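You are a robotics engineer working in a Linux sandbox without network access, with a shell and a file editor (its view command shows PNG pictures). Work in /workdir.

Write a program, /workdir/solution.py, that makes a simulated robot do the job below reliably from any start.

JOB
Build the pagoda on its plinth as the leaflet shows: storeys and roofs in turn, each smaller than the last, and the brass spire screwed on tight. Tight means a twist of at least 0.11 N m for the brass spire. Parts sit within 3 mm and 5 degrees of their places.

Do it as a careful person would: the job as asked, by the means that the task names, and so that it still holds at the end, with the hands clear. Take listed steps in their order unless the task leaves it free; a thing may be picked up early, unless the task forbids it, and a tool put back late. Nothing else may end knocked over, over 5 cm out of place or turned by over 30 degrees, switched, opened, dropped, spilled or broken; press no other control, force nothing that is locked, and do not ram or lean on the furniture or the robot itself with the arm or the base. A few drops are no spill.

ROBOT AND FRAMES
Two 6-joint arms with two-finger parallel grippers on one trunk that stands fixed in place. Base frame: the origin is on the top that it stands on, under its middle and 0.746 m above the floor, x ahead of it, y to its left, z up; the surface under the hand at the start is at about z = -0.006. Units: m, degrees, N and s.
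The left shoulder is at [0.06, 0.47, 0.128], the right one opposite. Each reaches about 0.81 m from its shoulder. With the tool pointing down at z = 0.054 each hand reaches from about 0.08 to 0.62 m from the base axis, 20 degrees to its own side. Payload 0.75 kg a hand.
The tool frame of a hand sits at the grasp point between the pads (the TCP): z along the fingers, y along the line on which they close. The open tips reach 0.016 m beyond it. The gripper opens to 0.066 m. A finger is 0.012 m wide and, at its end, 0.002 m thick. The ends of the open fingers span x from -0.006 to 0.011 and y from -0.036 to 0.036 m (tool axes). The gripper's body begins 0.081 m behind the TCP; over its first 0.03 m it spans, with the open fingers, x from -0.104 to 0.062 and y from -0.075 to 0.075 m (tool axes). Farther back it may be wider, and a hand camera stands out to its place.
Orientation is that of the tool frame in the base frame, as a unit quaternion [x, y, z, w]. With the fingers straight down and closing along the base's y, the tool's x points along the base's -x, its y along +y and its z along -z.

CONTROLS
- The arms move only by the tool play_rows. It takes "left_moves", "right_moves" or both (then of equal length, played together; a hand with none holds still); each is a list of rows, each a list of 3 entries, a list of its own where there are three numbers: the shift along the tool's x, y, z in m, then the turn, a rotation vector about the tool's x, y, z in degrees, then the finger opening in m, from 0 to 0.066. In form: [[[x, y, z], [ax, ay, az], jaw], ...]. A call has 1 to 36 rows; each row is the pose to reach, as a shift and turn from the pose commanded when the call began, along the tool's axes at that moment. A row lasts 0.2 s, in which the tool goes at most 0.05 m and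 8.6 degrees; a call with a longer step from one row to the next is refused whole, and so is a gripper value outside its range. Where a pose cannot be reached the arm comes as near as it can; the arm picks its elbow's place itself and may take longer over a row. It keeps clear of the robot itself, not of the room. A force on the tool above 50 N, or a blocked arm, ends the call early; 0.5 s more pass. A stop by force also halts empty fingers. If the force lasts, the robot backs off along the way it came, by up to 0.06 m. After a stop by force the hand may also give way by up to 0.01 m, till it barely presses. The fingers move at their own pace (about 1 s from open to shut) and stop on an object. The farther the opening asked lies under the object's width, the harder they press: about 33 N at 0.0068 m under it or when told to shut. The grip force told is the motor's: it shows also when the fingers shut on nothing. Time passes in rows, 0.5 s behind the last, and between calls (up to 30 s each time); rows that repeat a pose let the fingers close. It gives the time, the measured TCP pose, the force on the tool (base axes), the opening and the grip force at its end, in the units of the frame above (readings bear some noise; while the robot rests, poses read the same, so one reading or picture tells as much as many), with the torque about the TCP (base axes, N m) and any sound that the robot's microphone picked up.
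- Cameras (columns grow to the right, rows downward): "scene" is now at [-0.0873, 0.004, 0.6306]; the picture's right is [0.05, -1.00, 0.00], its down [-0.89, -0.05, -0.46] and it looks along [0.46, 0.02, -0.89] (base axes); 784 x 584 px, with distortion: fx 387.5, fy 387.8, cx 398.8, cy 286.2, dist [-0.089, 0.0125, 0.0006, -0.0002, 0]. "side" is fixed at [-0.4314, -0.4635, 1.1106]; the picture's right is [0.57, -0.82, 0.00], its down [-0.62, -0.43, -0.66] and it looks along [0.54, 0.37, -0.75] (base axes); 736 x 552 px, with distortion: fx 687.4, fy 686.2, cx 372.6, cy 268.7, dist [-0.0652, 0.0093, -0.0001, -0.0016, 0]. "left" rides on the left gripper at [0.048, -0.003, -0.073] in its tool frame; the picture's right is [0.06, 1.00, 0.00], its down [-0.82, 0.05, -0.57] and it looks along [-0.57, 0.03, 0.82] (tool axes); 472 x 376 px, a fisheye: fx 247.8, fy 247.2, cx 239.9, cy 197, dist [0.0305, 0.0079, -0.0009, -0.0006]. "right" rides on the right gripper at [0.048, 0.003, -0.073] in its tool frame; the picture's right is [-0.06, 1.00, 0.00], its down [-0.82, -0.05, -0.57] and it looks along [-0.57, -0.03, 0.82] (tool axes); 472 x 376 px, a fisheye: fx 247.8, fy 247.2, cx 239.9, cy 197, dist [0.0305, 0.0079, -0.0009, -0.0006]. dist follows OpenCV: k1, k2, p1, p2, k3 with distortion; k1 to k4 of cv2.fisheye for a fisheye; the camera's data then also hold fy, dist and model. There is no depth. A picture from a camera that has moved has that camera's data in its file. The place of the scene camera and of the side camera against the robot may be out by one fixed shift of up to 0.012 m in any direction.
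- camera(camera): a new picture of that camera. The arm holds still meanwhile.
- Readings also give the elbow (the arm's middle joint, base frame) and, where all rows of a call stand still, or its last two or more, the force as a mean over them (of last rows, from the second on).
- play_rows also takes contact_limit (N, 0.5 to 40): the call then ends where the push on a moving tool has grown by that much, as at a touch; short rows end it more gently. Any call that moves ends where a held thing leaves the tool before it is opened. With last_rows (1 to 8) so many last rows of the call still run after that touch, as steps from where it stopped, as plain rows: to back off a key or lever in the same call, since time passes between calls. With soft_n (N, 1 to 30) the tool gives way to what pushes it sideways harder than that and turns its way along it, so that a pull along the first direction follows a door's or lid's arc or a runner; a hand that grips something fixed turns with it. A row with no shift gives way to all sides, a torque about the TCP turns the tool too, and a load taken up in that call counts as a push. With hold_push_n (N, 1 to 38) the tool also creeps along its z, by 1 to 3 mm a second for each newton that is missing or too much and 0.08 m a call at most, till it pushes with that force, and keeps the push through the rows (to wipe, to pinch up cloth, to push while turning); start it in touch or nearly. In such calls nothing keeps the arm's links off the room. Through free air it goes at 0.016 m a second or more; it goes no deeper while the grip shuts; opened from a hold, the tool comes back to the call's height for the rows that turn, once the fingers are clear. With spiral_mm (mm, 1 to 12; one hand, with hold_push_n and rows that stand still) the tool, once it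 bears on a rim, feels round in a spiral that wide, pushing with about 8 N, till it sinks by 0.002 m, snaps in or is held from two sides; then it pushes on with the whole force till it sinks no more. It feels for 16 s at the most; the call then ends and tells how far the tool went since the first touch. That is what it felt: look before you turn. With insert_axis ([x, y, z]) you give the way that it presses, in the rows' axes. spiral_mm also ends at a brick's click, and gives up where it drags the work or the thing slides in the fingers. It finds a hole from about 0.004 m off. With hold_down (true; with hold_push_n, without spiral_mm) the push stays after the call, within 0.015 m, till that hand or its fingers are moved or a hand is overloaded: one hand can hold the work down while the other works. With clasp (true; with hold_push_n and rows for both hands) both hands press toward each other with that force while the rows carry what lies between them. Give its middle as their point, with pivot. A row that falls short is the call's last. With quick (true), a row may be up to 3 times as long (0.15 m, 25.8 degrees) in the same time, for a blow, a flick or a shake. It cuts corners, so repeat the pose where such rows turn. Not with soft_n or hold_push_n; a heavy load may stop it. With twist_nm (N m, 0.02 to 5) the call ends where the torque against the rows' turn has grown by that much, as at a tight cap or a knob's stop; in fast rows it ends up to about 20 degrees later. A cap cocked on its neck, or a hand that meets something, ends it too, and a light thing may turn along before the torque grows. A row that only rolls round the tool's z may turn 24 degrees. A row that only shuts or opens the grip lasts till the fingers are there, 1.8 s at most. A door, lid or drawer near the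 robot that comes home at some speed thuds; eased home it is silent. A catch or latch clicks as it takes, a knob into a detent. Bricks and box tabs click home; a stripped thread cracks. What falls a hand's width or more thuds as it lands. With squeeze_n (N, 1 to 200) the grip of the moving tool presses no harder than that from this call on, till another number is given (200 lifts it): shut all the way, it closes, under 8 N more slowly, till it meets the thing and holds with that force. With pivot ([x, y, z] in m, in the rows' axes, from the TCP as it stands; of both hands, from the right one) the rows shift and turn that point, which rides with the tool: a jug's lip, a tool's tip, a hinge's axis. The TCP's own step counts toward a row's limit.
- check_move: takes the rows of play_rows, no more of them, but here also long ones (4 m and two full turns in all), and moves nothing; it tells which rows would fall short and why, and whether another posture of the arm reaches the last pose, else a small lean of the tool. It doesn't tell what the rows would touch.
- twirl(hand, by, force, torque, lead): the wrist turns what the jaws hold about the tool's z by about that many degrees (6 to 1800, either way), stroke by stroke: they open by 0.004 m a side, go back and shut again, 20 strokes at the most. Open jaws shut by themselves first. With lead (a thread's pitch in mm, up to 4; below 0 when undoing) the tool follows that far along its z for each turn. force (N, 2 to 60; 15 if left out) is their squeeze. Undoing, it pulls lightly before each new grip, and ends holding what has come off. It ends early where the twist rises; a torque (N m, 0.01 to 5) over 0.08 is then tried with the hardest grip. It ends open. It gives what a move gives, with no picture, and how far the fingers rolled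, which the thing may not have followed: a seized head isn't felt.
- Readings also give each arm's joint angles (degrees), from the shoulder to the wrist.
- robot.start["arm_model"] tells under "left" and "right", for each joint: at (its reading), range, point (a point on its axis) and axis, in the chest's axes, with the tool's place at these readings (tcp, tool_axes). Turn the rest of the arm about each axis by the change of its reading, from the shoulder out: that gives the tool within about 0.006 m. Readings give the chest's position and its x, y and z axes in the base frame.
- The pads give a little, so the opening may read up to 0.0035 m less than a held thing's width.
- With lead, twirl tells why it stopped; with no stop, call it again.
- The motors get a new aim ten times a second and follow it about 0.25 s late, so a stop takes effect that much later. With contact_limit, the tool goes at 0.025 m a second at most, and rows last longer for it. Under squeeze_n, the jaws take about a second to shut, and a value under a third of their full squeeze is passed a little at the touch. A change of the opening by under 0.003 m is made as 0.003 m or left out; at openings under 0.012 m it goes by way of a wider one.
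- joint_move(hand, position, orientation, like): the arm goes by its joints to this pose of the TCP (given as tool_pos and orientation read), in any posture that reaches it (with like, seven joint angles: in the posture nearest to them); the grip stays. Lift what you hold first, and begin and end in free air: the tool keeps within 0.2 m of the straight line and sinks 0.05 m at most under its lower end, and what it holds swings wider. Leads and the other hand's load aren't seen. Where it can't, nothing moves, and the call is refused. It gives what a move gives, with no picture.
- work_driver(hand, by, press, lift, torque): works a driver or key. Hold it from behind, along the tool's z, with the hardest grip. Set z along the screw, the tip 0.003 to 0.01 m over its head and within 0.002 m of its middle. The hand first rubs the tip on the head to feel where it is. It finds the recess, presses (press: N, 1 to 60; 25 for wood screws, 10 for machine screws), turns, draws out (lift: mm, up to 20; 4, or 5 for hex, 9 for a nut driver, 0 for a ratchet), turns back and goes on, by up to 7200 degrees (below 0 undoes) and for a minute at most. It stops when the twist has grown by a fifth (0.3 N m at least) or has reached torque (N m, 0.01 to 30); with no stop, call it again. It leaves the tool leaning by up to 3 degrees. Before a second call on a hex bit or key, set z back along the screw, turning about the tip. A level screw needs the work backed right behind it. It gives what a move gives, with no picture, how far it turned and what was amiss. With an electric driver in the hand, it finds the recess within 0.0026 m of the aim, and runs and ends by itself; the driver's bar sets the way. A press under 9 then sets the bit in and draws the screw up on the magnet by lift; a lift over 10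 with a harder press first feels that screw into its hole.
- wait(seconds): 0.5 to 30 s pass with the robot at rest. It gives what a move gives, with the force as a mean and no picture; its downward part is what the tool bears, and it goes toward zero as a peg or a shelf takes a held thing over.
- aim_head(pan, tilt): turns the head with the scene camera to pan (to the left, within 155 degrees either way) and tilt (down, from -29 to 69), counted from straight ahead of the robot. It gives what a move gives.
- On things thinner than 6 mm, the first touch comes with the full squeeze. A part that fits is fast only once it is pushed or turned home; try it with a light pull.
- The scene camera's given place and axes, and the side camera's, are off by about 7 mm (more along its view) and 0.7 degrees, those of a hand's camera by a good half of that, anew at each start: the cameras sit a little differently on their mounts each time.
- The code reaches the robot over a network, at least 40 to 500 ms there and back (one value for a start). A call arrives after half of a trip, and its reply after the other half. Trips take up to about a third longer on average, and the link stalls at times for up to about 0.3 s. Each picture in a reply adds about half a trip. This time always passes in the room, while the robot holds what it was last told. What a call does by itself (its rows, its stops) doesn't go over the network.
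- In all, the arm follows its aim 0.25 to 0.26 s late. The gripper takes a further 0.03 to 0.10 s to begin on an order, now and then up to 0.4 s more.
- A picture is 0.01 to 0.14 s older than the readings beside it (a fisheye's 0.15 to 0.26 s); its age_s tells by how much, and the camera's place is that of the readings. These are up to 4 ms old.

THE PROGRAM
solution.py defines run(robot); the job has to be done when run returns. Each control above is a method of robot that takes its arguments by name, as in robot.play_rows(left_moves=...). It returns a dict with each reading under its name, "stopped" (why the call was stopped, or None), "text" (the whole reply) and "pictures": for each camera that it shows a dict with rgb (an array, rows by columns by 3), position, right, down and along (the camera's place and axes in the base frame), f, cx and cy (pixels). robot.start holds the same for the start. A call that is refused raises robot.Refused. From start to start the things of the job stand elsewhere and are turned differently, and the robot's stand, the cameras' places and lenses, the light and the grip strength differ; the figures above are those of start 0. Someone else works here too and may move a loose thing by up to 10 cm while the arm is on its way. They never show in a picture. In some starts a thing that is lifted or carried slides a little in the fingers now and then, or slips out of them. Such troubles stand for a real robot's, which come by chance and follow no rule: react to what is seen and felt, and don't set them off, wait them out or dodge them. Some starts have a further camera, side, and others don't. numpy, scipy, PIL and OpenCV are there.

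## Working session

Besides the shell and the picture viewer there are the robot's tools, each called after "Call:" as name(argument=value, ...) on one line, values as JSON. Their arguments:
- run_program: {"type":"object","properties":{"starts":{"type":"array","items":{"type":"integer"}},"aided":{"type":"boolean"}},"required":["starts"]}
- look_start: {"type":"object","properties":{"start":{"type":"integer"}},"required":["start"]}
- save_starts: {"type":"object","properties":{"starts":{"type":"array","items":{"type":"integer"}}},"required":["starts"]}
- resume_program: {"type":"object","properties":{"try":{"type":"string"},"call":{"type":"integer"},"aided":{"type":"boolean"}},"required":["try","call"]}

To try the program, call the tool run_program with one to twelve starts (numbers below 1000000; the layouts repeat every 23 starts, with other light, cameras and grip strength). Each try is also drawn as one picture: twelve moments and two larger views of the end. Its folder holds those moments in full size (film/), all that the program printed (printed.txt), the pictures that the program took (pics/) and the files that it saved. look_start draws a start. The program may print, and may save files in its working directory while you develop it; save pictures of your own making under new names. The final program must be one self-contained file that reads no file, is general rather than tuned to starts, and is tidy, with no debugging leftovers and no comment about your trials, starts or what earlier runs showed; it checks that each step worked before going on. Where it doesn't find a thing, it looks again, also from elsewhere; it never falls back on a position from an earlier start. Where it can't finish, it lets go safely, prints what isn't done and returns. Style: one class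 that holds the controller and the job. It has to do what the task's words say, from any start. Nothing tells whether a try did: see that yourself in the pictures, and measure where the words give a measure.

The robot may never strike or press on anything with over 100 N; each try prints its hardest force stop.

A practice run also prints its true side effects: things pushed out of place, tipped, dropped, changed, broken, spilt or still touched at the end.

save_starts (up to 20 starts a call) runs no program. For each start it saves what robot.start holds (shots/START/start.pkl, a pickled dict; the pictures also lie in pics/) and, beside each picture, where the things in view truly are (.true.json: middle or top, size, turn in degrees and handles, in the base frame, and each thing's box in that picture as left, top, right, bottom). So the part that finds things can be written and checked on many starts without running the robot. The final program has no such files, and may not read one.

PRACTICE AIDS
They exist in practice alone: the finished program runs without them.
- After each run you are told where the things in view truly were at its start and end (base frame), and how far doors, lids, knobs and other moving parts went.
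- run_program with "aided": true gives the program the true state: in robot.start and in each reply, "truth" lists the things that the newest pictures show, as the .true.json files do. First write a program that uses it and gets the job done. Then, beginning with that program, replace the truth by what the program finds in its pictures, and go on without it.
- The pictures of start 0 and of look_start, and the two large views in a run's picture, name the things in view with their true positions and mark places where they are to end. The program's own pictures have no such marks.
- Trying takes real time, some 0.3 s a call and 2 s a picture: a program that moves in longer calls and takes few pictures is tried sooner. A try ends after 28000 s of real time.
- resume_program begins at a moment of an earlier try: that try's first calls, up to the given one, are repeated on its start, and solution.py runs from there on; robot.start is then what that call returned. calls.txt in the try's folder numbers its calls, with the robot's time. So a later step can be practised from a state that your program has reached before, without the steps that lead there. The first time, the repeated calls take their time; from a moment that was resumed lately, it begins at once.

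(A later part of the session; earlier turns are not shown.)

```bash
cd /workdir && cat src/c0* src/c1*
```

```text
PARK = {hand: downward((0.3, SHOULDERS[hand][1], 0.28)) for hand in SHOULDERS}
TIPS = pose((0.0045, 0, 0.0169))
STICTION = np.radians([0.35, 0.65, 0.45, 0.15, 0.15, 0.15])
DOWN = np.array([0, 0, -1.0])
SNUG, TIGHT = 0.16, 0.3
LEAD, PLAY = 0.001, 2.9
NOTHING = (np.zeros((0, 3)), np.zeros(0))

def grip(k, yaw, pitch):
    """Tool pose in a part's axes, with the pads' ends on its middle."""
    if k == SPIRE:
        return spire_grip(yaw, pitch)
    depth = PARTS[k].tips + 0.005 * min(abs(np.sin(np.radians(pitch))), 0.6)
    return downward((0, 0, depth + 0.005), yaw, pitch) @ pose((0, 0, 0.005 / max(np.cos(np.radians(pitch)), 0.8))) @ inv(TIPS)

def spire_grip(yaw, pitch):
    """Tool pose in the spire's axes: from the side with the pads' middle on its foot, from above with the wrist's axis."""
    if abs(pitch) > 45:
        return downward((0, 0, 0.009), yaw, pitch) @ pose((-0.0045, 0, -0.0124))
    return downward((0, 0, 0.0085 + 0.008 * np.sin(np.radians(pitch))), yaw, pitch) @ pose((0, 0, -0.0105))

def opening(k):
    return min(OPEN, PARTS[k].width + 0.018)

def way_out(k, T, tool):
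    """The shift that takes the fingers from a grip on the part at T to just over it."""
    up = unit(tool[:3, 1] * (DOWN @ tool[:3, 1]) - DOWN)
    corners = carry(T, lattice(PARTS[k].width / 2, PARTS[k].width, (0, PARTS[k].rise)))
    return up * (0.02 if k == SPIRE else ((corners - (tool @ TIPS)[:3, 3]) @ up).max() + 0.006)

def lies(T):
    return T[2, 2] < 0.7

def leaning(T):
    """The rotation vector that lays a square part flat on its nearest face."""
    axis = T[:3, np.abs(T[2, :3]).argmax()]
    return unit(np.cross(DOWN, axis * np.sign(axis[2]))) * np.arccos(min(abs(axis[2]), 1))

def settled(k, T, limit=8):
    """The nearest pose in which a part rests on a level top, unless it leans by more degrees than limit."""
    if k == SPIRE:
        resting = turn('z', np.degrees(np.arctan2(T[1, 2], T[0, 2]))) @ LYING if lies(T) else upright(T)
    else:
        resting = twist(np.r_[0, 0, 0, leaning(T)]) @ T if np.linalg.norm(leaning(T)) < np.radians(limit) else T
    return pose(carry(T, (0, 0, 0.009)) - 0.009 * resting[:3, 2], resting[:3, :3])

def setting(grasp, face):
    """The pose on a spot from which a gripped part settles on this face; None if the hand cannot tip that far."""
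    face = np.copysign(face, grasp.pitch)
    lean = grasp.pitch - face - np.clip(grasp.pitch - face, -40, 53)
    if abs(lean) > (10 if face else 25):
        return None
    T = turn('y', face + lean) @ turn('z', -grasp.yaw)
    return lifted(T, -carry(T, PARTS[grasp.k].shape.edges[:, 0])[:, 2].min())

class Builder:
    """Stacks the pagoda with both arms, steering each move by the cameras."""

    def __init__(self, robot):
        self.robot = robot
        self.read, self.gap, self.aim, self.mount = {}, {}, {}, {}
        self.jaw = dict.fromkeys(SHOULDERS, OPEN)
        self.held = dict.fromkeys(SHOULDERS)
        self.trim = {hand: np.zeros(6) for hand in SHOULDERS}
        self.unsure = {hand: np.diag(np.radians([1.3, 0.9, 1.1, 2.5, 2.5, 2.5]) ** 2) for hand in SHOULDERS}
        self.places, self.stack = {}, [np.eye(4)]
        self.fallen, self.missed, self.shunned = {}, [], []
        self.table, self.leaflet, self.floor = 0.0, None, None
        self.head, self.head_fix, self.seat, self.home = None, np.eye(4), None, None
        self.clasp, self.tight, self.tops, self.troubles = None, False, [], 0
        self.note(robot.start)

    # Moving the arms

    def note(self, reply):
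        for hand in SHOULDERS:
            if hand + '_tool_pos' in reply:
                self.read[hand] = solve(hand, read_pose(reply, hand))
                self.gap[hand] = reply[hand + '_finger_gap']
        self.reply = reply
        return reply

    def tool(self, hand):
        """Where the tool truly is: its reading, with the joints' learnt offsets."""
        return forward(hand, self.read[hand] + self.trim[hand])

    def push(self, hand):
        """How hard the tool seems to bear down; the joints' friction shows in it too."""
        return self.reply[hand + '_wrist_force'][2]

    def joints(self, hand, T):
        return solve(hand, T) - self.trim[hand]

    def reset(self, hand):
        """Go up a little to a command that is known exactly."""
        if not self.held[hand] and self.jaw[hand] < OPEN:
            self.jaw[hand] = OPEN
            self.note(self.robot.play_rows(**{hand + '_moves': [[[0, 0, 0], [0, 0, 0], OPEN]] * 2}))
        q = self.read[hand]
        straight, swung = lifted(forward(hand, q), 0.02), forward(hand, np.clip(q - np.radians([0, 3, 0, 0, 0, 0]), *STOPS))
        for T in [straight] * bool(slack(hand, straight) > -3) + [swung]:
            try:
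                self.note(self.robot.joint_move(hand=hand, position=T[:3, 3].tolist(), like=list(self.reply[hand + '_joint angles']),
                                                orientation=Rotation.from_matrix(T[:3, :3]).as_quat().tolist()))
                self.aim[hand] = solve(hand, T)
                return
            except self.robot.Refused:
                continue
        self.aim[hand] = q - droop(hand, q)

    def follow(self, hand, path, **options):
        """Command these joint angles, one a row; tells whether a stop on torque ended that."""
        if not np.isfinite(path).all():
            raise RuntimeError(f'the {hand} arm is at the end of its reach')
        path = np.clip(path, *STOPS)
        for at in range(0, len(path), 20):
            back = inv(forward(hand, self.aim[hand]))
            steps = [untwist(back @ T) for T in forward(hand, path[at:at + 20])]
            rows = [[step[:3].tolist(), np.degrees(step[3:]).tolist(), float(self.jaw[hand])] for step in steps]
            reply = self.note(self.robot.play_rows(**{hand + '_moves': rows}, **options))
            self.aim[hand] = path[at:at + 20][-1]
            if 'torque grew' in (reply['stopped'] or ''):
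                self.aim[hand] = self.read[hand]
                return True
            if reply['stopped'] or any('out of reach' in key for key in reply):
                self.reset(hand)
                raise RuntimeError(f'the {hand} arm stopped short: {reply["stopped"] or "out of reach"}')
        return False

    def play(self, hand, stops, jaw=None, stride=0.04, rest=1, **options):
        """Go through these joint angles one after the other."""
        self.jaw[hand] = self.jaw[hand] if jaw is None else jaw
        path = [self.aim[hand]]
        for q in stops:
            path += list(line(hand, path[-1], q, stride)) + [q] * rest
        self.follow(hand, path[1:], **options)

    def fingers(self, hand, jaw, **options):
        self.play(hand, [self.aim[hand]], jaw, rest=2, **options)

    def shift(self, hand, step, **options):
        """Move the tool straight by step (base axes) and tell how far it went that way."""
        before = self.tool(hand)
        change = self.joints(hand, pose(step) @ before) - self.read[hand]
        if not np.isfinite(change).all():
            raise RuntimeError(f'the {hand} arm is at the end of its reach')
        slip = self.aim[hand] + droop(hand, self.read[hand]) - self.read[hand]
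        free = np.where(slip * change < 0, np.sign(change) * 1.6 * STICTION, 0) * (np.abs(change) > 0.5 * STICTION)
        self.play(hand, [self.aim[hand] + free + change * share for share in (0.1, 0.4, 0.7, 1, 1)], rest=0, **options)
        return (self.tool(hand) - before)[:3, 3] @ unit(np.array(step))

    def approach(self, hand, goal, point=(0, 0, 0.016), within=0.0009, tries=6):
        """Settle on goal from above, with each joint's friction taken up the way that it goes on downward."""
        q = self.joints(hand, goal)
        trend = self.joints(hand, lifted(goal, -0.008)) - q
        if not np.isfinite(trend).all():
            raise RuntimeError(f'the {hand} arm cannot reach its goal')
        way = np.sign(trend)
        lead = way * STICTION - droop(hand, q)
        if np.abs(self.aim[hand] - self.read[hand] - lead).max() < np.radians(0.7) and apart(goal, self.tool(hand))[0] < 0.012:
            lead = np.r_[(self.aim[hand] - self.read[hand])[:3], lead[3:]]
        for attempt in range(tries):
            back = q + lead - trend - way * (2 * STICTION + np.radians(0.25))
            self.play(hand, [back, back, q + lead - trend * 0.6, q + lead - trend * 0.25, q + lead, q + lead], rest=0, stride=0.025)
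            miss = carry(goal, point) - carry(self.tool(hand), point)
            if np.linalg.norm(miss * (1, 1, 0.5)) < within * (1 + 0.1 * attempt):
                break
            lead = lead + (q - self.read[hand]) * (0.9, 0.9, 0.9, 0.5, 0.5, 0.5) / (1 + 0.5 * attempt)
        return way * STICTION

    # Keeping clear

    def level(self, k):
        """Base-frame pose of a built part, or of the seat for the next one."""
        return self.places[0] @ (self.stack[k] if k < len(self.stack) else self.stack[-1] @ pose((0, 0, PARTS[k - 1].rise)))

    def poses(self, without=()):
        poses = {**self.places, **{k: self.level(k) for k in range(len(self.stack)) if 0 in self.places}}
        return {k: T for k, T in poses.items() if k not in without}

    def things(self, without=()):
        return [b for k, T in self.poses(without).items() for b in part_boxes(k, T)]

    def balls(self, hand, tools=None, gap=OPEN):
        tools, load = self.tool(hand) if tools is None else tools, self.held[hand]
        centres, radii = arm_balls(hand, tools, PARTS[load.k].width if load else gap)
        if load:
            points = carry(load.pose, part_balls(load.k)) @ np.swapaxes(tools[..., :3, :3], -1, -2) + tools[..., None, :3, 3]
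            centres, radii = np.concatenate([centres, points], -2), np.r_[radii, [0.008] * points.shape[-2]]
        return centres, radii

    def room(self, hand, tools, without=(), gap=OPEN, other=None, low=False):
        """The least distance of the arm and its load from anything, at each tool pose; low leaves out fingers over the table."""
        centres, radii = self.balls(hand, np.asarray(tools), gap)
        gaps = clearance(FIXED + [HEAD] + [self.leaflet] * bool(self.leaflet) + self.things(without), centres, radii).min(-1)
        gaps[..., UPPER_ARM] = 1
        height = centres[..., 2] - radii - self.table
        height[..., :8] += low
        height[..., UPPER_ARM.stop:] += low
        gaps = np.minimum(gaps, height)
        far, sizes = self.balls(OTHER[hand]) if other is None else other
        if len(far):
            gaps = np.minimum(gaps, (np.linalg.norm(centres[..., None, :] - far, axis=-1) - sizes).min(-1) - radii - 0.02)
        return np.nan_to_num(gaps.min(-1), nan=-1)

    def berth(self, hand, tools, without=()):
        """The least distance of the arm behind its fingers from the tower, which a touch on an eave would topple."""
        hull = [box(self.level(k), PARTS[k].half, PARTS[k].half, 0.03) for k in range(2, len(self.stack), 2) if k not in without]
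        centres, radii = arm_balls(hand, tools)
        return clearance(hull, centres[..., 8:, :], radii[8:]).min((-2, -1)) if hull else 1

    def travel(self, hand, goal):
        """Take the cheapest way to goal that keeps clear of everything known."""
        ends = [self.read[hand] + self.trim[hand], solve(hand, goal)]
        if not np.isfinite(ends).all():
            raise RuntimeError(f'the {hand} arm cannot reach its goal')
        nodes = list(ends)
        for T in forward(hand, ends):
            inward = unit((SHOULDERS[hand] - T[:3, 3]) * (1, 1, 0))
            nodes += [solve(hand, pose(pull * inward - rise * DOWN) @ T) for rise in (0, 0.03, 0.07, 0.13, 0.2, 0.28)
                      for pull in (0, 0.08, 0.18) if rise or pull]
            nodes += [solve(hand, pose(side * np.cross(T[:3, 1], DOWN) - 0.02 * DOWN) @ T) for side in (-0.07, 0.07)]
        for share in (0, 0.5, 1):
            middle = ends[0] + share * (ends[1] - ends[0])
            for out, z in ((0.25, 0.2), (0.25, 0.38), (0.4, 0.15), (0.4, 0.33)):
                q = solve(hand, downward(SHOULDERS[hand] * (1, 1, 0) + (out, 0, z)))
                nodes.append(np.r_[middle[0], q[1:5], middle[5]])
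        nodes = np.array(ends + [np.clip(q, LOWEST, HIGHEST) for q in nodes[2:] if np.isfinite(q).all()])
        tools = forward(hand, nodes)[:, :3, 3]
        cost = np.linalg.norm(tools[:, None] - tools, axis=-1) + 0.1 * np.abs(nodes[:, None] - nodes).max(-1) + 0.05
        least, fresh, limit = {}, True, min(0.004, *self.room(hand, forward(hand, ends)) - 0.003)
        while fresh:
            before, route = dijkstra(cost, indices=0, return_predecessors=True)[1], [1]
            while route[0]:
                route.insert(0, before[route[0]])
            legs = list(zip(route, route[1:]))
            fresh = [leg for leg in legs if leg not in least]
            for a, b in fresh:
                gaps = self.room(hand, forward(hand, line(hand, nodes[a], nodes[b], 0.015)))
                least[a, b] = gaps.min()
                cost[a, b] += 0.1 * np.sum(np.maximum(1 - gaps / 0.035, 0) ** 3) + 5 * (gaps.min() < limit)
        if min(least[leg] for leg in legs) < limit:
            raise RuntimeError(f'no free way for the {hand} arm')
        stops = nodes[route[1:]] - self.trim[hand]
        self.play(hand, stops - droop(hand, stops), stride=0.03 if self.held[hand] else 0.04)

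    def park(self, hands=SHOULDERS):
        for hand in sorted(hands, key=lambda hand: -self.tool(hand)[2, 3]):
            if apart(self.tool(hand), PARK[hand])[0] > 0.04:
                self.travel(hand, PARK[hand])

    # Seeing

    def look(self, camera):
        view = make_view(self.robot.camera(camera=camera)['pictures'][camera])
        if camera in self.mount:
            view.pose = self.tool(camera) @ self.mount[camera]
            view.hidden = finger_mask(view, self.mount[camera], self.gap[camera])
        elif camera == 'scene':
            view.pose = view.pose @ self.head_fix
        view.known = cover(view, FIXED + [self.leaflet] * bool(self.leaflet)) if camera == 'scene' else view.known
        if camera == 'scene':
            for hand in SHOULDERS:
                view.hidden |= cover(view, (), *self.balls(hand))
        return view

    def calibrate(self):
        """Find how the three cameras sit: the hands' by their fingers, the head's by the arms' base plates."""
        for hand in SHOULDERS:
            self.reset(hand)
            self.fingers(hand, OPEN)
            views = []
            for T in (downward(PARK[hand][:3, 3] + (0.06, -0.3 * SHOULDERS[hand][1], 0), 0, -15), PARK[hand]):
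                self.travel(hand, T)
                views.append(self.look(hand))
            self.mount[hand] = find_mount(views, inv(forward(hand, self.read[hand])) @ views[-1].pose)
        self.turn_head(0, 62)
        view = self.look('scene')
        view.hidden |= cover(view, FIXED[2:])
        lever = np.eye(6)
        lever[:3, 3:] = np.cross(view.pose[:3, 3], np.eye(3)).T
< truncated lines 283-489 >
...grasp.ease, 0)):
            return None
        if grasp.ease <= 0:
            self.fallen[k] = self.places.pop(k)
            raise RuntimeError(f'no hand can take the {PARTS[k].name}')
        self.pick(grasp)
        return grasp

    def rehandle(self, picks, takers, least):
        """Put a part upright where a taker can have it, or else on a face from which that can be done; tells whether it could."""
        k = next(iter(picks.values())).k
        for enough in (max(least, 0.35), least):
            heirs = takers
            for face in PARTS[k].faces:
                able = [grasp for grasp in picks.values() if setting(grasp, face) is not None]
                able.sort(key=lambda grasp: 0.005 * abs(abs(grasp.pitch) - face) - min(grasp.ease, 0.7))
                for grasp in [grasp for grasp in able if grasp.ease > enough][:5]:
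                    spot = self.best_spot(grasp, face, self.places[k][:3, 3], heirs)
                    if spot is not None:
                        self.pick(grasp)
                        self.put_down(grasp.hand, spot)
                        return True
                heirs = [(grasp.hand, grasp.pitch) for grasp in able]
        return False

    def pick(self, grasp):
        """Take a loose part with this grip."""
        hand, k, part = grasp.hand, grasp.k, PARTS[grasp.k]
        self.shunned.append((hand, self.places[k] @ grasp.hold))
        near = False
        for _ in range(8):
            goal = self.places[k] @ grasp.hold
            over = way_out(k, self.places[k], goal)
            if self.merit(hand, [goal], k)[0] < min(0.25, grasp.ease - 0.2):
                raise RuntimeError(f'the {part.name} needs another grip')
            if not near:
                self.travel(hand, pose(over - 0.035 * DOWN) @ goal)
                near = self.locate(hand, k, True) < 0.03
                continue
            self.approach(hand, pose(over) @ goal, within=0.0012)
            if self.locate(hand, k, False) > 0.02:
                raise RuntimeError(f'the {part.name} has been moved')
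            miss = (inv(pose(over) @ self.places[k] @ grasp.hold @ TIPS) @ self.tool(hand) @ TIPS)[:3, 3]
            if abs(miss[1]) < 0.0015 + 0.1 * (opening(k) - part.width) and np.linalg.norm(miss) < 0.004:
                break
        else:
            raise RuntimeError(f'cannot settle over the {part.name}')
        if self.descend(hand, self.places[k] @ grasp.hold, unit(over), opening(k)) > 0.005 + 0.01 * abs(goal[2, 1]):
            self.shift(hand, 1.5 * over)
            raise RuntimeError(f'the fingers met the {part.name}')
        self.fingers(hand, 0)
        if not -0.006 < self.gap[hand] - part.width < 0.002:
            self.release(hand)
            raise RuntimeError(f'missed the {part.name}')
        self.shunned.pop()
        self.fallen.pop(k, None)
        self.held[hand], grasp.pose = grasp, inv(self.tool(hand)) @ self.places.pop(k)
        self.shift(hand, -0.03 * DOWN)
        self.check_hold(hand)

    def descend(self, hand, goal, up, jaw):
        """Narrow the fingers and take them down to goal, in short steps at the end; tells by how much they stay short of it."""
        short, free = (self.tool(hand) - goal)[:3, 3] @ up, min(self.push(hand), 5)
        self.fingers(hand, jaw)
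        for _ in range(5):
            if short < 0.002 or self.push(hand) > free + 6:
                break
            self.shift(hand, -max(short - 0.006, min(short, 0.003)) * up)
            short = (self.tool(hand) - goal)[:3, 3] @ up
        return short

    def holds(self, hand):
        return bool(self.held[hand]) and self.gap[hand] > PARTS[self.held[hand].k].width - 0.007

    def check_hold(self, hand):
        """Make sure that the part is still between the fingers, and measure how it sits there."""
        load = self.held[hand]
        if not self.holds(hand):
            raise RuntimeError(f'the {PARTS[load.k].name} slipped out')
        view, group = self.look(hand), [(PARTS[load.k].shape, np.eye(4))]
        guesses = [self.tool(hand) @ TIPS @ turn('y', a) @ inv(TIPS) @ load.pose for a in range(-15, 16, 5)]
        found = search(view, group, guesses, lattice(0.008, 0.002, (-0.008, -0.004, 0, 0.004)), spread(0.003, 0.003, 2, 2), keep=3)
        if found.score > 0.4:
            load.pose = self.mount[hand] @ found.pose
        return view

    def release(self, hand):
        load, self.held[hand] = self.held[hand], None
        if load:
            self.places[load.k] = settled(load.k, self.tool(hand) @ load.pose, 45)
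        self.fingers(hand, min(OPEN, self.gap[hand] + 0.022))
        self.shift(hand, -0.035 * DOWN)
        self.jaw[hand] = OPEN

    def lower(self, hand, most, step=0.003, hardest=14):
        """Go down in short steps until the load is borne and a nudge sinks it no farther; then ease the pressure."""
        level, free = self.tool(hand)[2, 3], max(self.push(hand), 0)
        for _ in np.arange(0, most, step):
            self.shift(hand, step * DOWN)
            level -= step
            if self.push(hand) > free + hardest:
                break
            if self.tool(hand)[2, 3] > level + 0.003:
                aim, stuck = self.aim[hand], self.tool(hand)[2, 3]
                self.play(hand, [aim + bearing(hand, aim, 5), aim], rest=2)
                if self.tool(hand)[2, 3] > stuck - 0.0015:
                    break
        self.ease_off(hand, free + 6)

    def ease_off(self, hand, push):
        """Take the pressure back to about push, if it is clearly more."""
        if self.push(hand) > push + 4:
            self.play(hand, [self.aim[hand] - bearing(hand, self.aim[hand], self.push(hand) - push)])

    def put_down(self, hand, spot):
        load = self.held[hand]
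        self.travel(hand, lifted(spot, 0.035) @ inv(load.pose))
        self.check_hold(hand)
        self.approach(hand, lifted(spot, 0.008) @ inv(load.pose), within=0.003)
        self.lower(hand, 0.024, hardest=9)
        self.release(hand)

    def free_spots(self, radius, without):
        """Places on the bare table with this much room round them."""
        top = self.floor
        bare = top.seen & (top.grey < 0.5) & (np.abs(top.red) < 0.3) & (top.light > -0.3)
        bare = cv2.morphologyEx(bare.astype(np.uint8), cv2.MORPH_CLOSE, disc(0.005))
        wide = cv2.distanceTransform(bare, cv2.DIST_L2, 5) * CELL > radius
        places = top.places[::10, ::10][wide[::10, ::10]]
        return places[clearance(self.things(without), places + (0, 0, 0.01), np.full(len(places), radius)).min(-1) > 0]

    def best_spot(self, grasp, face, near, heirs=()):
        """A pose on the free table in which to let a part go onto this face, handy also for one of the heirs (hand, pitch)."""
        k, rest, best = grasp.k, setting(grasp, face), (0.4 if heirs else 0.1, None)
        turns = np.array([turn('z', a) for a in range(0, 360, 30)])
        later = {hand: [settled(k, rest, 45) @ grip(k, yaw, pitch) for side, pitch in heirs if side == hand for yaw in PARTS[k].yaws]
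                 for hand in dict(heirs)}
        for place in sorted(self.free_spots(1.42 * max(PARTS[k].half, 0.028) + 0.02, [k]), key=lambda place: np.linalg.norm(place - near)):
            spots = pose(place) @ turns
            ease = self.merit(grasp.hand, spots @ rest @ grasp.hold, k)
            if later and ease.max() > best[0]:
                ease = np.minimum(ease, np.max([self.merit(hand, spots[:, None] @ later[hand], k).max(1) for hand in later], 0))
            if ease.max() > best[0]:
                best = (ease.max(), spots[ease.argmax()] @ rest)
            if best[0] > 0.8:
                break
        return best[1]

    # Stacking

    def watch_pose(self, hand, target, obstacle):
        """A pose from which this hand's camera sees target from the side, clear of the obstacle's balls."""
        tools, taste = [], []
        for yaw, slope in product(range(0, 360, 12), (15, 22, 32, 42)):
            sight = downward((0, 0, 0), yaw, 90 - slope)[:3, 2]
            behind = target + np.outer(np.linspace(0.1, 0.7, 13), sight)
            dark = clearance(FIXED, behind[behind[:, 2] > -0.03], np.zeros(1)).min(initial=1)
            for lean, distance in product((14, 22, 30), (0.21, 0.24, 0.28, 0.32)):
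                T = downward(target - distance * sight, yaw, 90 - slope - lean)
                tools.append(T @ pose(-self.mount[hand][:3, 3]))
                taste.append(-0.02 * abs(slope - 32) - 5 * distance - 0.01 * lean + 3 * min(dark, 0.1))
        tools = np.array(tools)
        ease = np.minimum(slack(hand, tools) / 6, 1)
        able = ease > 0
        ease[able] = np.minimum(ease[able], self.room(hand, tools[able], other=obstacle) / 0.035)
        if ease.max() < 0.2:
            raise RuntimeError('no pose to watch from')
        return tools[np.argmax(np.where(ease > 0.2, ease + taste, -9))]

    def tower(self):
        """The built parts under the spire as a group in the axes of the seat on top of them."""
        back = inv(self.level(min(len(self.stack), SPIRE))) @ self.places[0]
        return [(shape, back @ T) for shape, T in self.built()[:SPIRE]]

    def find_seat(self, eye, view, others=()):
        """Search this hand's picture for the tower, and note where the next seat is."""
        found = self.sight(eye, view, self.tower(), self.level(len(self.stack)), 0.035, spread(0.004, 0.004, 0.6, 1.5), others, True)
        if found.score < 0.35:
            raise RuntimeError('the tower is not as expected')
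        self.seat = view.pose @ found.pose

    def see_seat(self, view, others, doubt=spread(0.0015, 0.0001, 0.03, 0.6)):
        """The pose of the next seat in a hand's picture; before a resting camera it can only have slid."""
        tower, guess = self.tower(), inv(view.pose) @ self.seat
        others = [(shape, guess @ T) for shape, T in tower[:-4]] + others
        found = fit(view, tower[-4:], guess, doubt, others, reaches=(5, 3, 2, 2))
        if found.score < 0.35:
            found = max(found, search(view, tower[-4:], [self.seat], lattice(0.009, 0.0015), doubt, others), key=evidence)
        if found.score < 0.22:
            raise RuntimeError('the tower is not as expected')
        self.seat = view.pose @ found.pose
        return found.pose

    def see_part(self, view, group, guess, span):
        """The pose of a part over the tower in the watching hand's picture, also if it has slid in the fingers."""
        others = [(shape, inv(view.pose) @ self.seat @ T) for shape, T in self.tower()]
        for reach in sorted({span, 0.03}):
            shifts = lattice(reach, 0.003, (-0.008, 0, 0.008)) @ facing(guess[:3, 3] - view.pose[:3, 3]).T
            found = search(view, group, [guess], shifts, spread(0.005, 0.005, 2, 2), others)
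            if found.score > 0.35:
                return found.pose
        raise RuntimeError('cannot see the part over the tower')

    def handful(self, hand):
        """The held part and the fingers as a group in the part's axes."""
        load = self.held[hand]
        return [(PARTS[load.k].shape, np.eye(4)), (finger_solids(self.gap[hand]), inv(load.pose))]

    def offset(self, hand, span=0.006, trust=1):
        """The held part's pose in the axes of its seat, as the other hand's camera sees the two.

        With a trust under 1, this picture is averaged with the earlier ones."""
        load, view, group = self.held[hand], self.look(OTHER[hand]), self.handful(hand)
        guess = inv(view.pose) @ load.bias @ self.tool(hand) @ load.pose
        seen = guess @ twist(trust * untwist(inv(guess) @ self.see_part(view, group, view.pose @ guess, span)))
        load.bias = view.pose @ seen @ inv(self.tool(hand) @ load.pose)
        return inv(self.see_seat(view, [(shape, seen @ T) for shape, T in group])) @ seen

    def align(self, hand, spin):
        """Bring the held part just over its peg; tells how high it then is over its seat."""
        load, hover = self.held[hand], pose((0, 0, 0.015)) @ spin
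        for attempt in range(9):
            offset = self.offset(hand, 0.006 if attempt else 0.03, 1 / max(attempt - 1, 1))
            miss = untwist(offset @ inv(spin))
            near = np.linalg.norm(miss[:2]) < 0.0007 + 0.0002 * attempt and 0.0115 < miss[2] < 0.019
            if attempt and near and np.degrees(abs(miss[5])) < 1 + 0.15 * attempt and np.degrees(np.linalg.norm(miss[3:5])) < 2.5:
                return miss[2]
            share = 0.7 if apart(offset, hover)[0] < 0.005 else 1
            self.approach(hand, self.tool(hand) @ load.pose @ twist(share * untwist(inv(offset) @ hover)) @ inv(load.pose), load.pose[:3, 3])
        raise RuntimeError(f'cannot line the {PARTS[load.k].name} up')

    def place(self, hand, quarter):
        """Set the held part on the tower while the other hand watches, and see that it sits."""
        load, eye, spin = self.held[hand], OTHER[hand], turn('z', quarter)
        k, load.bias = load.k, np.eye(4)
        seat = self.level(k)
        tools = np.array([lifted(seat @ spin, z) @ inv(load.pose) for z in (0.05, 0)])
        self.shunned.append((hand, tools[1]))
        self.travel(hand, tools[0])
        centres, radii = self.balls(hand, tools)
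        self.travel(eye, self.watch_pose(eye, seat[:3, 3], (np.vstack(centres), np.tile(radii, 2))))
        view = self.look(eye)
        self.find_seat(eye, view, [(shape, inv(view.pose) @ self.tool(hand) @ load.pose @ T) for shape, T in self.handful(hand)])
        toward = unit((inv(self.seat) @ view.pose)[:3, 3] * (1, 1, 0))
        for nudge in (0, 0.002, 0.004, -0.002, -0.004):
            self.check_hold(hand)
            self.lower(hand, self.align(hand, pose(nudge * toward) @ spin) + 0.008)
            height = self.offset(hand)[2, 3]
            if height < 0.005:
                break
            if not nudge and height < 0.01:  # A part on top of the peg that seems lower than that is nearer than it seems.
                toward = -toward
            self.shift(hand, -0.018 * DOWN)
        else:
            raise RuntimeError(f'the {PARTS[k].name} does not go onto its peg')
        self.release(hand)
        view = self.look(eye)
        seen = self.see_part(view, [(PARTS[k].shape, np.eye(4))], self.seat, 0.009)
        distance, angle = apart(self.see_seat(view, [(PARTS[k].shape, seen)]), seen)
        if distance > 0.006 or angle > 6:
            raise RuntimeError(f'the {PARTS[k].name} does not sit')
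        del self.places[k], self.shunned[-1]
        self.stack.append(self.stack[-1] @ pose((0, 0, PARTS[k - 1].rise)))

    def add(self, k):
        """Take one storey or roof to the tower, or a step nearer to it."""
        self.survey([0, k])
        self.home = self.places[0]
        seats = self.grasps(k, self.level(k), FROM_ABOVE, range(k))
        grasp = self.fetch(k, {key: seat.ease for key, seat in seats.items()})
        if grasp:
            self.place(grasp.hand, seats[grasp.hand, grasp.pitch].yaw - grasp.yaw)
```

```bash
cd /workdir && cat t51.py; cat rows.py; ls runs | tail -30; grep -n "left the tool\|leaves the tool" runs/042_*/calls.txt | cut -c1-220 | head -30
```

```text
from lib import *
import re
from multiprocessing import Pool
def job(run):
    log=pickle.load(open(f'runs/{run}/log.pkl','rb'));out=[];prev={}
    for e in log:
        if e[1]=='look':
            for h,g in e[3]['held'].items():
                if g and not prev.get(h):
                    d=((inv(g.pose)@TIPS)-(g.hold@TIPS))[:3,3];up=(inv(forward(h,e[3]['read'][h])@g.pose))[:3,2]
                    out.append((g.k if g.k<9 else 9+(abs(g.pitch)<45),d@up*1e3))
            prev=e[3]['held']
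    return out
runs=[r for r in sorted(os.listdir('runs')) if r[:3] in sys.argv[1:]]
with Pool(2) as P: R=sum(P.map(job,runs,1),[])
for name,ks in (('storey',(1,3,5,7)),('roof',(2,4,6,8)),('lying',(9,)),('standing',(10,))): print(name,np.percentile([r[1] for r in R if r[0] in ks],[0,10,50,90,100]))
from lib import *
run,a,b=sys.argv[1],int(sys.argv[2]),int(sys.argv[3])
for e in pickle.load(open(f'/workdir/runs/{run}/log.pkl','rb')):
    if a<=e[0]<=b and e[1]!='look':
        r=e[3];h=e[2].get('hand') or ('left' if 'left_moves' in e[2] else 'right');m=e[2].get(h+'_moves',[[[0,0,0],[0,0,0],0]])
        print(e[0],e[1][:4],h[0],len(m),(np.array(m[-1][0])*1e3).round(1),np.array(m[-1][1]).round(0),m[-1][2],'->',(np.array(r[h+'_tool_pos'])*1e3).round(1),r[h+'_joint angles'],r[h+'_wrist_force'],r[h+'_moment'][2],r[h+'_finger_gap'],(r['stopped'] or '')[:30],*[(k,v) for k,v in r.items() if 'reach' in k])
036_start182
036_start183
037_start180
038_start180
039_start180
040_start180
041_start173
041_start207
041_start208
041_start209
041_start210
041_start211
041_start212
041_start213
041_start214
041_start215
041_start216
041_start217
042_start218
042_start219
042_start220
042_start221
042_start222
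042_start223
042_start224
042_start225
042_start226
042_start227
042_start228
042_start229
```

```bash
cd /workdir && sed -n 283,447p src/c0.py; sed -n 1,45p src/c1.py
```

```text
        plates = search(view, PLATES, [turn('z', a) for a in (-1, 0, 1)], lattice(0.032, 0.004, np.arange(-0.032, 0.033, 0.008)),
                        lever @ spread(0.012, 0.012, 0.6, 0.6) @ lever.T)
        if plates.score > 0.5:
            self.head_fix = inv(plates.pose @ view.pose)

    def turn_head(self, pan, tilt):
        if self.head != (pan, tilt):
            self.note(self.robot.aim_head(pan=pan, tilt=tilt))
            self.head = (pan, tilt)

    def built(self):
        """The built parts as a group in the plinth's axes."""
        return [(PARTS[k].shape, T) for k, T in enumerate(self.stack)]

    def survey(self, needed):
        """Look over the table with the head and note all that lies there; needed parts that it misses are searched for."""
        self.park()
        seen, views = {}, []
        for direction in ((0, 62), (30, 58), (-30, 58), (0, 45)):
            self.turn_head(*direction)
            view = self.look('scene')
            if self.leaflet is None:
                self.leaflet = find_leaflet(view, self.table)
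                view.known |= cover(view, [self.leaflet] * bool(self.leaflet))
            if len(self.stack) > 1 and not views:
                self.follow_tower(view)
                self.recount(view)
            loose = list(range(len(self.stack), SPIRE + 1)) + [0] * (len(self.stack) == 1)
            view.known |= cover(view, self.things(loose))
            fits = find_parts(view, [k for k in loose if k not in seen], (0.25, 0, self.table), 0.62)
            if self.floor is None and len(fits) > 3:
                self.table = float(np.median([(view.pose @ f.pose)[2, 3] for k, f in fits.items() if k != SPIRE]))
            if not views:
                self.floor = top_view(view, (0.25, 0, self.table), 0.62)
            for k, found in fits.items():
                T, eye = view.pose @ found.pose, view.pose[:3, 3]
                if k in self.places and (k == SPIRE or k in self.fallen) and apart(T, self.places[k])[0] < 0.055:
                    T = self.places[k]
                elif k != SPIRE:
                    T = pose(eye + (T[:3, 3] - eye) * (self.table - eye[2]) / (T[2, 3] - eye[2]), upright(T)[:3, :3])
                if not any(k == j and apart(T, vain)[0] < 0.012 for j, vain in self.missed):
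                    seen[k] = T
            self.places.update(seen)
            if all(k in self.places for k in (needed if views else loose)):
                return
            views.append(view)
        for k in needed:
            if k not in self.places and not any(self.find_fallen(view, k, (0.25, 0), 0.62) for view in views):
                self.sweep(k)

    def neighbours(self, view, k, place):
        """The other parts round a place, as bodies in a camera's frame."""
        return [(PARTS[j].shape, inv(view.pose) @ T) for j, T in self.poses([k]).items() if np.linalg.norm(T[:2, 3] - place[:2]) < 0.14]

    def find_fallen(self, view, k, centre, span):
        """Look for a storey or roof that has tumbled, on the table or on the tower; tells whether it is there."""
        if not 0 < k < SPIRE:
            return False
        view.known |= cover(view, self.things([k]))
        places = [T[:3, 3] - 0.022 * DOWN for T in spots(view, PARTS[k].stuff, np.r_[centre, self.table], span, 4)]
        if 0 in self.places:
            places.append(self.level(len(self.stack))[:3, 3] - 0.022 * DOWN)
        fits = [find_tumbled(view, k, place, self.neighbours(view, k, place)) for place in places]
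        fits = [found for found in fits if found.score > 0.5 and found.support > 50 and coloured(view, k, found.pose)]
        if fits:
            self.places[k] = self.fallen[k] = settled(k, view.pose @ max(fits, key=evidence).pose)
        return bool(fits)

    def follow_tower(self, view):
        """Find the tower again in the head's picture, also if it has been pushed."""
        for span, step, yaws in ((0.01, 0.002, [0]), (0.12, 0.004, range(-40, 41, 10))):
            guesses = [self.places[0] @ turn('z', yaw) for yaw in yaws]
            found = search(view, self.built(), guesses, lattice(span, step), spread(0.004, 0.002, 0.5, 3))
            if found.score > 0.5:
                T = upright(view.pose @ found.pose)
                T[2, 3] = self.table
                self.places[0] = T
                return

    def see_level(self, view, k, poses):
        """Fit a built part, however it is twisted, in the head's picture, among the others at these poses."""
        others = [(PARTS[j].shape, inv(view.pose) @ T) for j, T in enumerate(poses) if j != k]
        return search(view, [(PARTS[k].shape, np.eye(4))], [self.level(k) @ turn('z', a) for a in range(-30, 31, 3)],
                      lattice(0.004, 0.002), spread(0.002, 0.001, 0.3, 4), others)

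    def recount(self, view):
        """Count the top parts as loose again where they no longer stand on the tower."""
        for k in range(min(len(self.stack), SPIRE) - 1, 0, -1):
            if self.see_level(view, k, [self.level(j) for j in range(len(self.stack))]).score > 0.3:
                return
            self.stack, self.tight, self.tops = self.stack[:k], False, []

    def sweep(self, k):
        """Search the table for a part with the hands' cameras, from where it was last on."""
        self.missed = []
        last = self.fallen.get(k, pose((0.5, 0, 0)))[:2, 3]
        centres = [(x, side * y) for side in (1, -1) for x, y in ((0.5, 0.08), (0.3, 0.2), (0.5, 0.35), (0.1, 0.2), (0.3, 0.55), (-0.08, 0.22))]
        for x, y in sorted(centres + [(0.25, 0), last], key=lambda centre: np.linalg.norm(centre - last)):
            hand = 'left' if y > 0 else 'right'
            tools = np.array([downward((x, y, z), yaw, pitch) @ pose((0, 0, -0.15)) for z in (0, 0.06)
                              for yaw in range(0, 360, 20) for pitch in (15, 35, 50)])
            ease = np.minimum(slack(hand, tools) / 12, self.room(hand, tools, other=NOTHING) / 0.03)
            if ease.max() < 0.5:
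                continue
            self.park([OTHER[hand]])
            self.travel(hand, tools[ease.argmax()])
            view = self.look(hand)
            view.known = cover(view, FIXED + self.things() + [self.leaflet] * bool(self.leaflet))
            found = find_parts(view, [k], (x, y, self.table), 0.22).get(k)
            if found:
                self.places[k] = settled(k, view.pose @ found.pose)
            if found or self.find_fallen(view, k, (x, y), 0.22):
                self.park()
                return
        raise RuntimeError(f'cannot find the {PARTS[k].name}')

    def sight(self, hand, view, group, guess, span, vague, others=(), learn=False):
        """Fit a group near its guessed pose in a hand's picture; with learn, what differs corrects the joints' offsets."""
        q = self.read[hand] + self.trim[hand]
        J = np.stack([untwist(inv(guess) @ forward(hand, q) @ inv(forward(hand, q + 1e-5 * e)) @ guess) for e in np.eye(6)], 1) / 1e-5
        doubt = J @ self.unsure[hand] @ J.T + vague
        if span:
            values, axes = np.linalg.eigh(doubt[3:, 3:])
            leans = [s * np.sqrt(value) * axis for value, axis in zip(values, axes.T) if value > 0.03 ** 2 for s in (-1.3, 1.3)]
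            shifts = lattice(span, 0.0035, (-0.3 * span, 0, 0.3 * span)) @ facing(guess[:3, 3] - view.pose[:3, 3]).T
            found = search(view, group, [guess @ twist(np.r_[0, 0, 0, lean]) for lean in [np.zeros(3)] + leans], shifts, doubt, others, 3)
        else:
            found = fit(view, group, inv(view.pose) @ guess, doubt, others, reaches=(7, 4, 3, 2))
        if learn and found.score > 0.4:
            self.learn(hand, J, untwist(inv(guess) @ view.pose @ found.pose), vague + 3 * found.doubt)
            view.pose = self.tool(hand) @ self.mount[hand]
        return found

    def learn(self, hand, J, miss, noise):
        total = inv(J @ self.unsure[hand] @ J.T + noise)
        if miss @ total @ miss < 30:
            gain = self.unsure[hand] @ J.T @ total
            self.trim[hand] = self.trim[hand] + gain @ miss
            self.unsure[hand] = self.unsure[hand] - gain @ J @ self.unsure[hand] + np.eye(6) * np.radians(0.12) ** 2

    def locate(self, hand, k, first):
        """Find a loose part with the hand's camera, also where it has been moved to; tells how far that is."""
        view, group, guess = self.look(hand), [(PARTS[k].shape, np.eye(4))], self.places[k]
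        fallen, middle = k in self.fallen and k != SPIRE, carry(guess, (0, 0, 0.015))
        others = self.neighbours(view, k, middle) if fallen else []
        if k == SPIRE:
            fits = [find_spire(view, np.r_[middle[:2], self.table], 0.036 if first else 0.01)]
        else:
            vague = spread(0.005, 0.004, 0.5 + 3 * fallen, 2) if first else spread(0.003, 0.003, 0.5 + fallen, 1)
            fits = [self.sight(hand, view, group, guess, 0.035 if first else 0.007, vague, others, first and not fallen)]
        if fits[0].score < 0.5:
            view.known = cover(view, self.things([k]))
            fits += find_parts(view, [k], np.r_[middle[:2], self.table], 0.16).values()
        if first and k != SPIRE and (fallen or fits[-1].score < 0.45):
            fits.append(find_tumbled(view, k, middle, others))
        found = max(fits, key=evidence)
        if found.score < PARTS[k].sure:
            self.missed.append((k, self.places.pop(k)))
            self.fallen[k] = guess
            raise RuntimeError(f'the {PARTS[k].name} is not where it was')
        self.places[k] = quartered(settled(k, view.pose @ found.pose), guess)
        if np.linalg.norm((guess - self.places[k])[2, :3]) > 0.3:
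            self.fallen[k] = guess
            raise RuntimeError(f'the {PARTS[k].name} rests another way')
        return apart(guess, self.places[k])[0]

    # Picking up and putting down

    def merit(self, hand, grips, k, without=()):
        """How comfortably the arm takes each of these grips on a part and leaves upward: below 0 it cannot, 1 is ample."""
        grips = np.asarray(grips)
        ease = np.min([slack(hand, lifted(grips, rise), self.trim[hand]) for rise in (-0.005, 0.05)], 0) / 12
        ease = np.minimum(ease, 1.5 - 2.6 * np.abs(grips[..., 2, 1]))
        able = ease > 0
        if able.any():
            room = self.room(hand, grips[able], [k, *without], opening(k), NOTHING, True)
            ease[able] = np.minimum(ease[able], np.minimum(0.15 + room / 0.03, self.berth(hand, grips[able], without) / 0.05))
        return np.minimum(ease, 1 + 0.02 * ease)

    def grasps(self, k, T, pitches, without=()):
        """For each hand and pitch, the best grip on the part at T; those that went wrong before count less."""
        best = {}
        for hand in SHOULDERS:
            for pitch in pitches:
                holds = np.array([grip(k, yaw, pitch) for yaw in PARTS[k].yaws])
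                tools = T @ holds
                q = np.nan_to_num(solve(hand, tools))
                taste = 1 - 0.03 * np.abs(q[:, 5] + q[:, 3]) - 0.17 * np.abs(np.arccos(np.clip(-tools[:, 2, 2], -1, 1)) - 0.26) - 0.06 * (pitch < 0)
                for side, tool in self.shunned:
                    taste *= [0.4 if side == hand and np.all(np.less(apart(tool, near), (0.03, 15))) else 1 for near in tools]
                ease = self.merit(hand, tools, k, without)
                ease = np.where(ease > 0, ease * taste, ease)
                at = ease.argmax()
                best[hand, pitch] = SimpleNamespace(k=k, hand=hand, yaw=PARTS[k].yaws[at], pitch=pitch, hold=holds[at], ease=ease[at])
        return best

    def fetch(self, k, takers):
        """Pick a part up with the best of the takers, which rate (hand, pitch), and tell that grip.

        If none of them serves, the part is only moved to a handier spot or face."""
        picks = self.grasps(k, self.places[k], PARTS[k].pitches)
        enough = min(0.3, 0.7 * max(takers.values()))
        if enough <= 0:
            raise RuntimeError(f'no hand can set the {PARTS[k].name}')
        takers = {key: ease for key, ease in takers.items() if ease > enough}
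        grasp = picks[max(takers, key=lambda key: min(picks[key].ease, takers[key]))]
        if grasp.ease < 0.3 and self.rehandle(picks, list(takers), 1.5 * max(grasp.ease, 0)):
            return None
        if grasp.ease <= 0:
            self.fallen[k] = self.places.pop(k)
```

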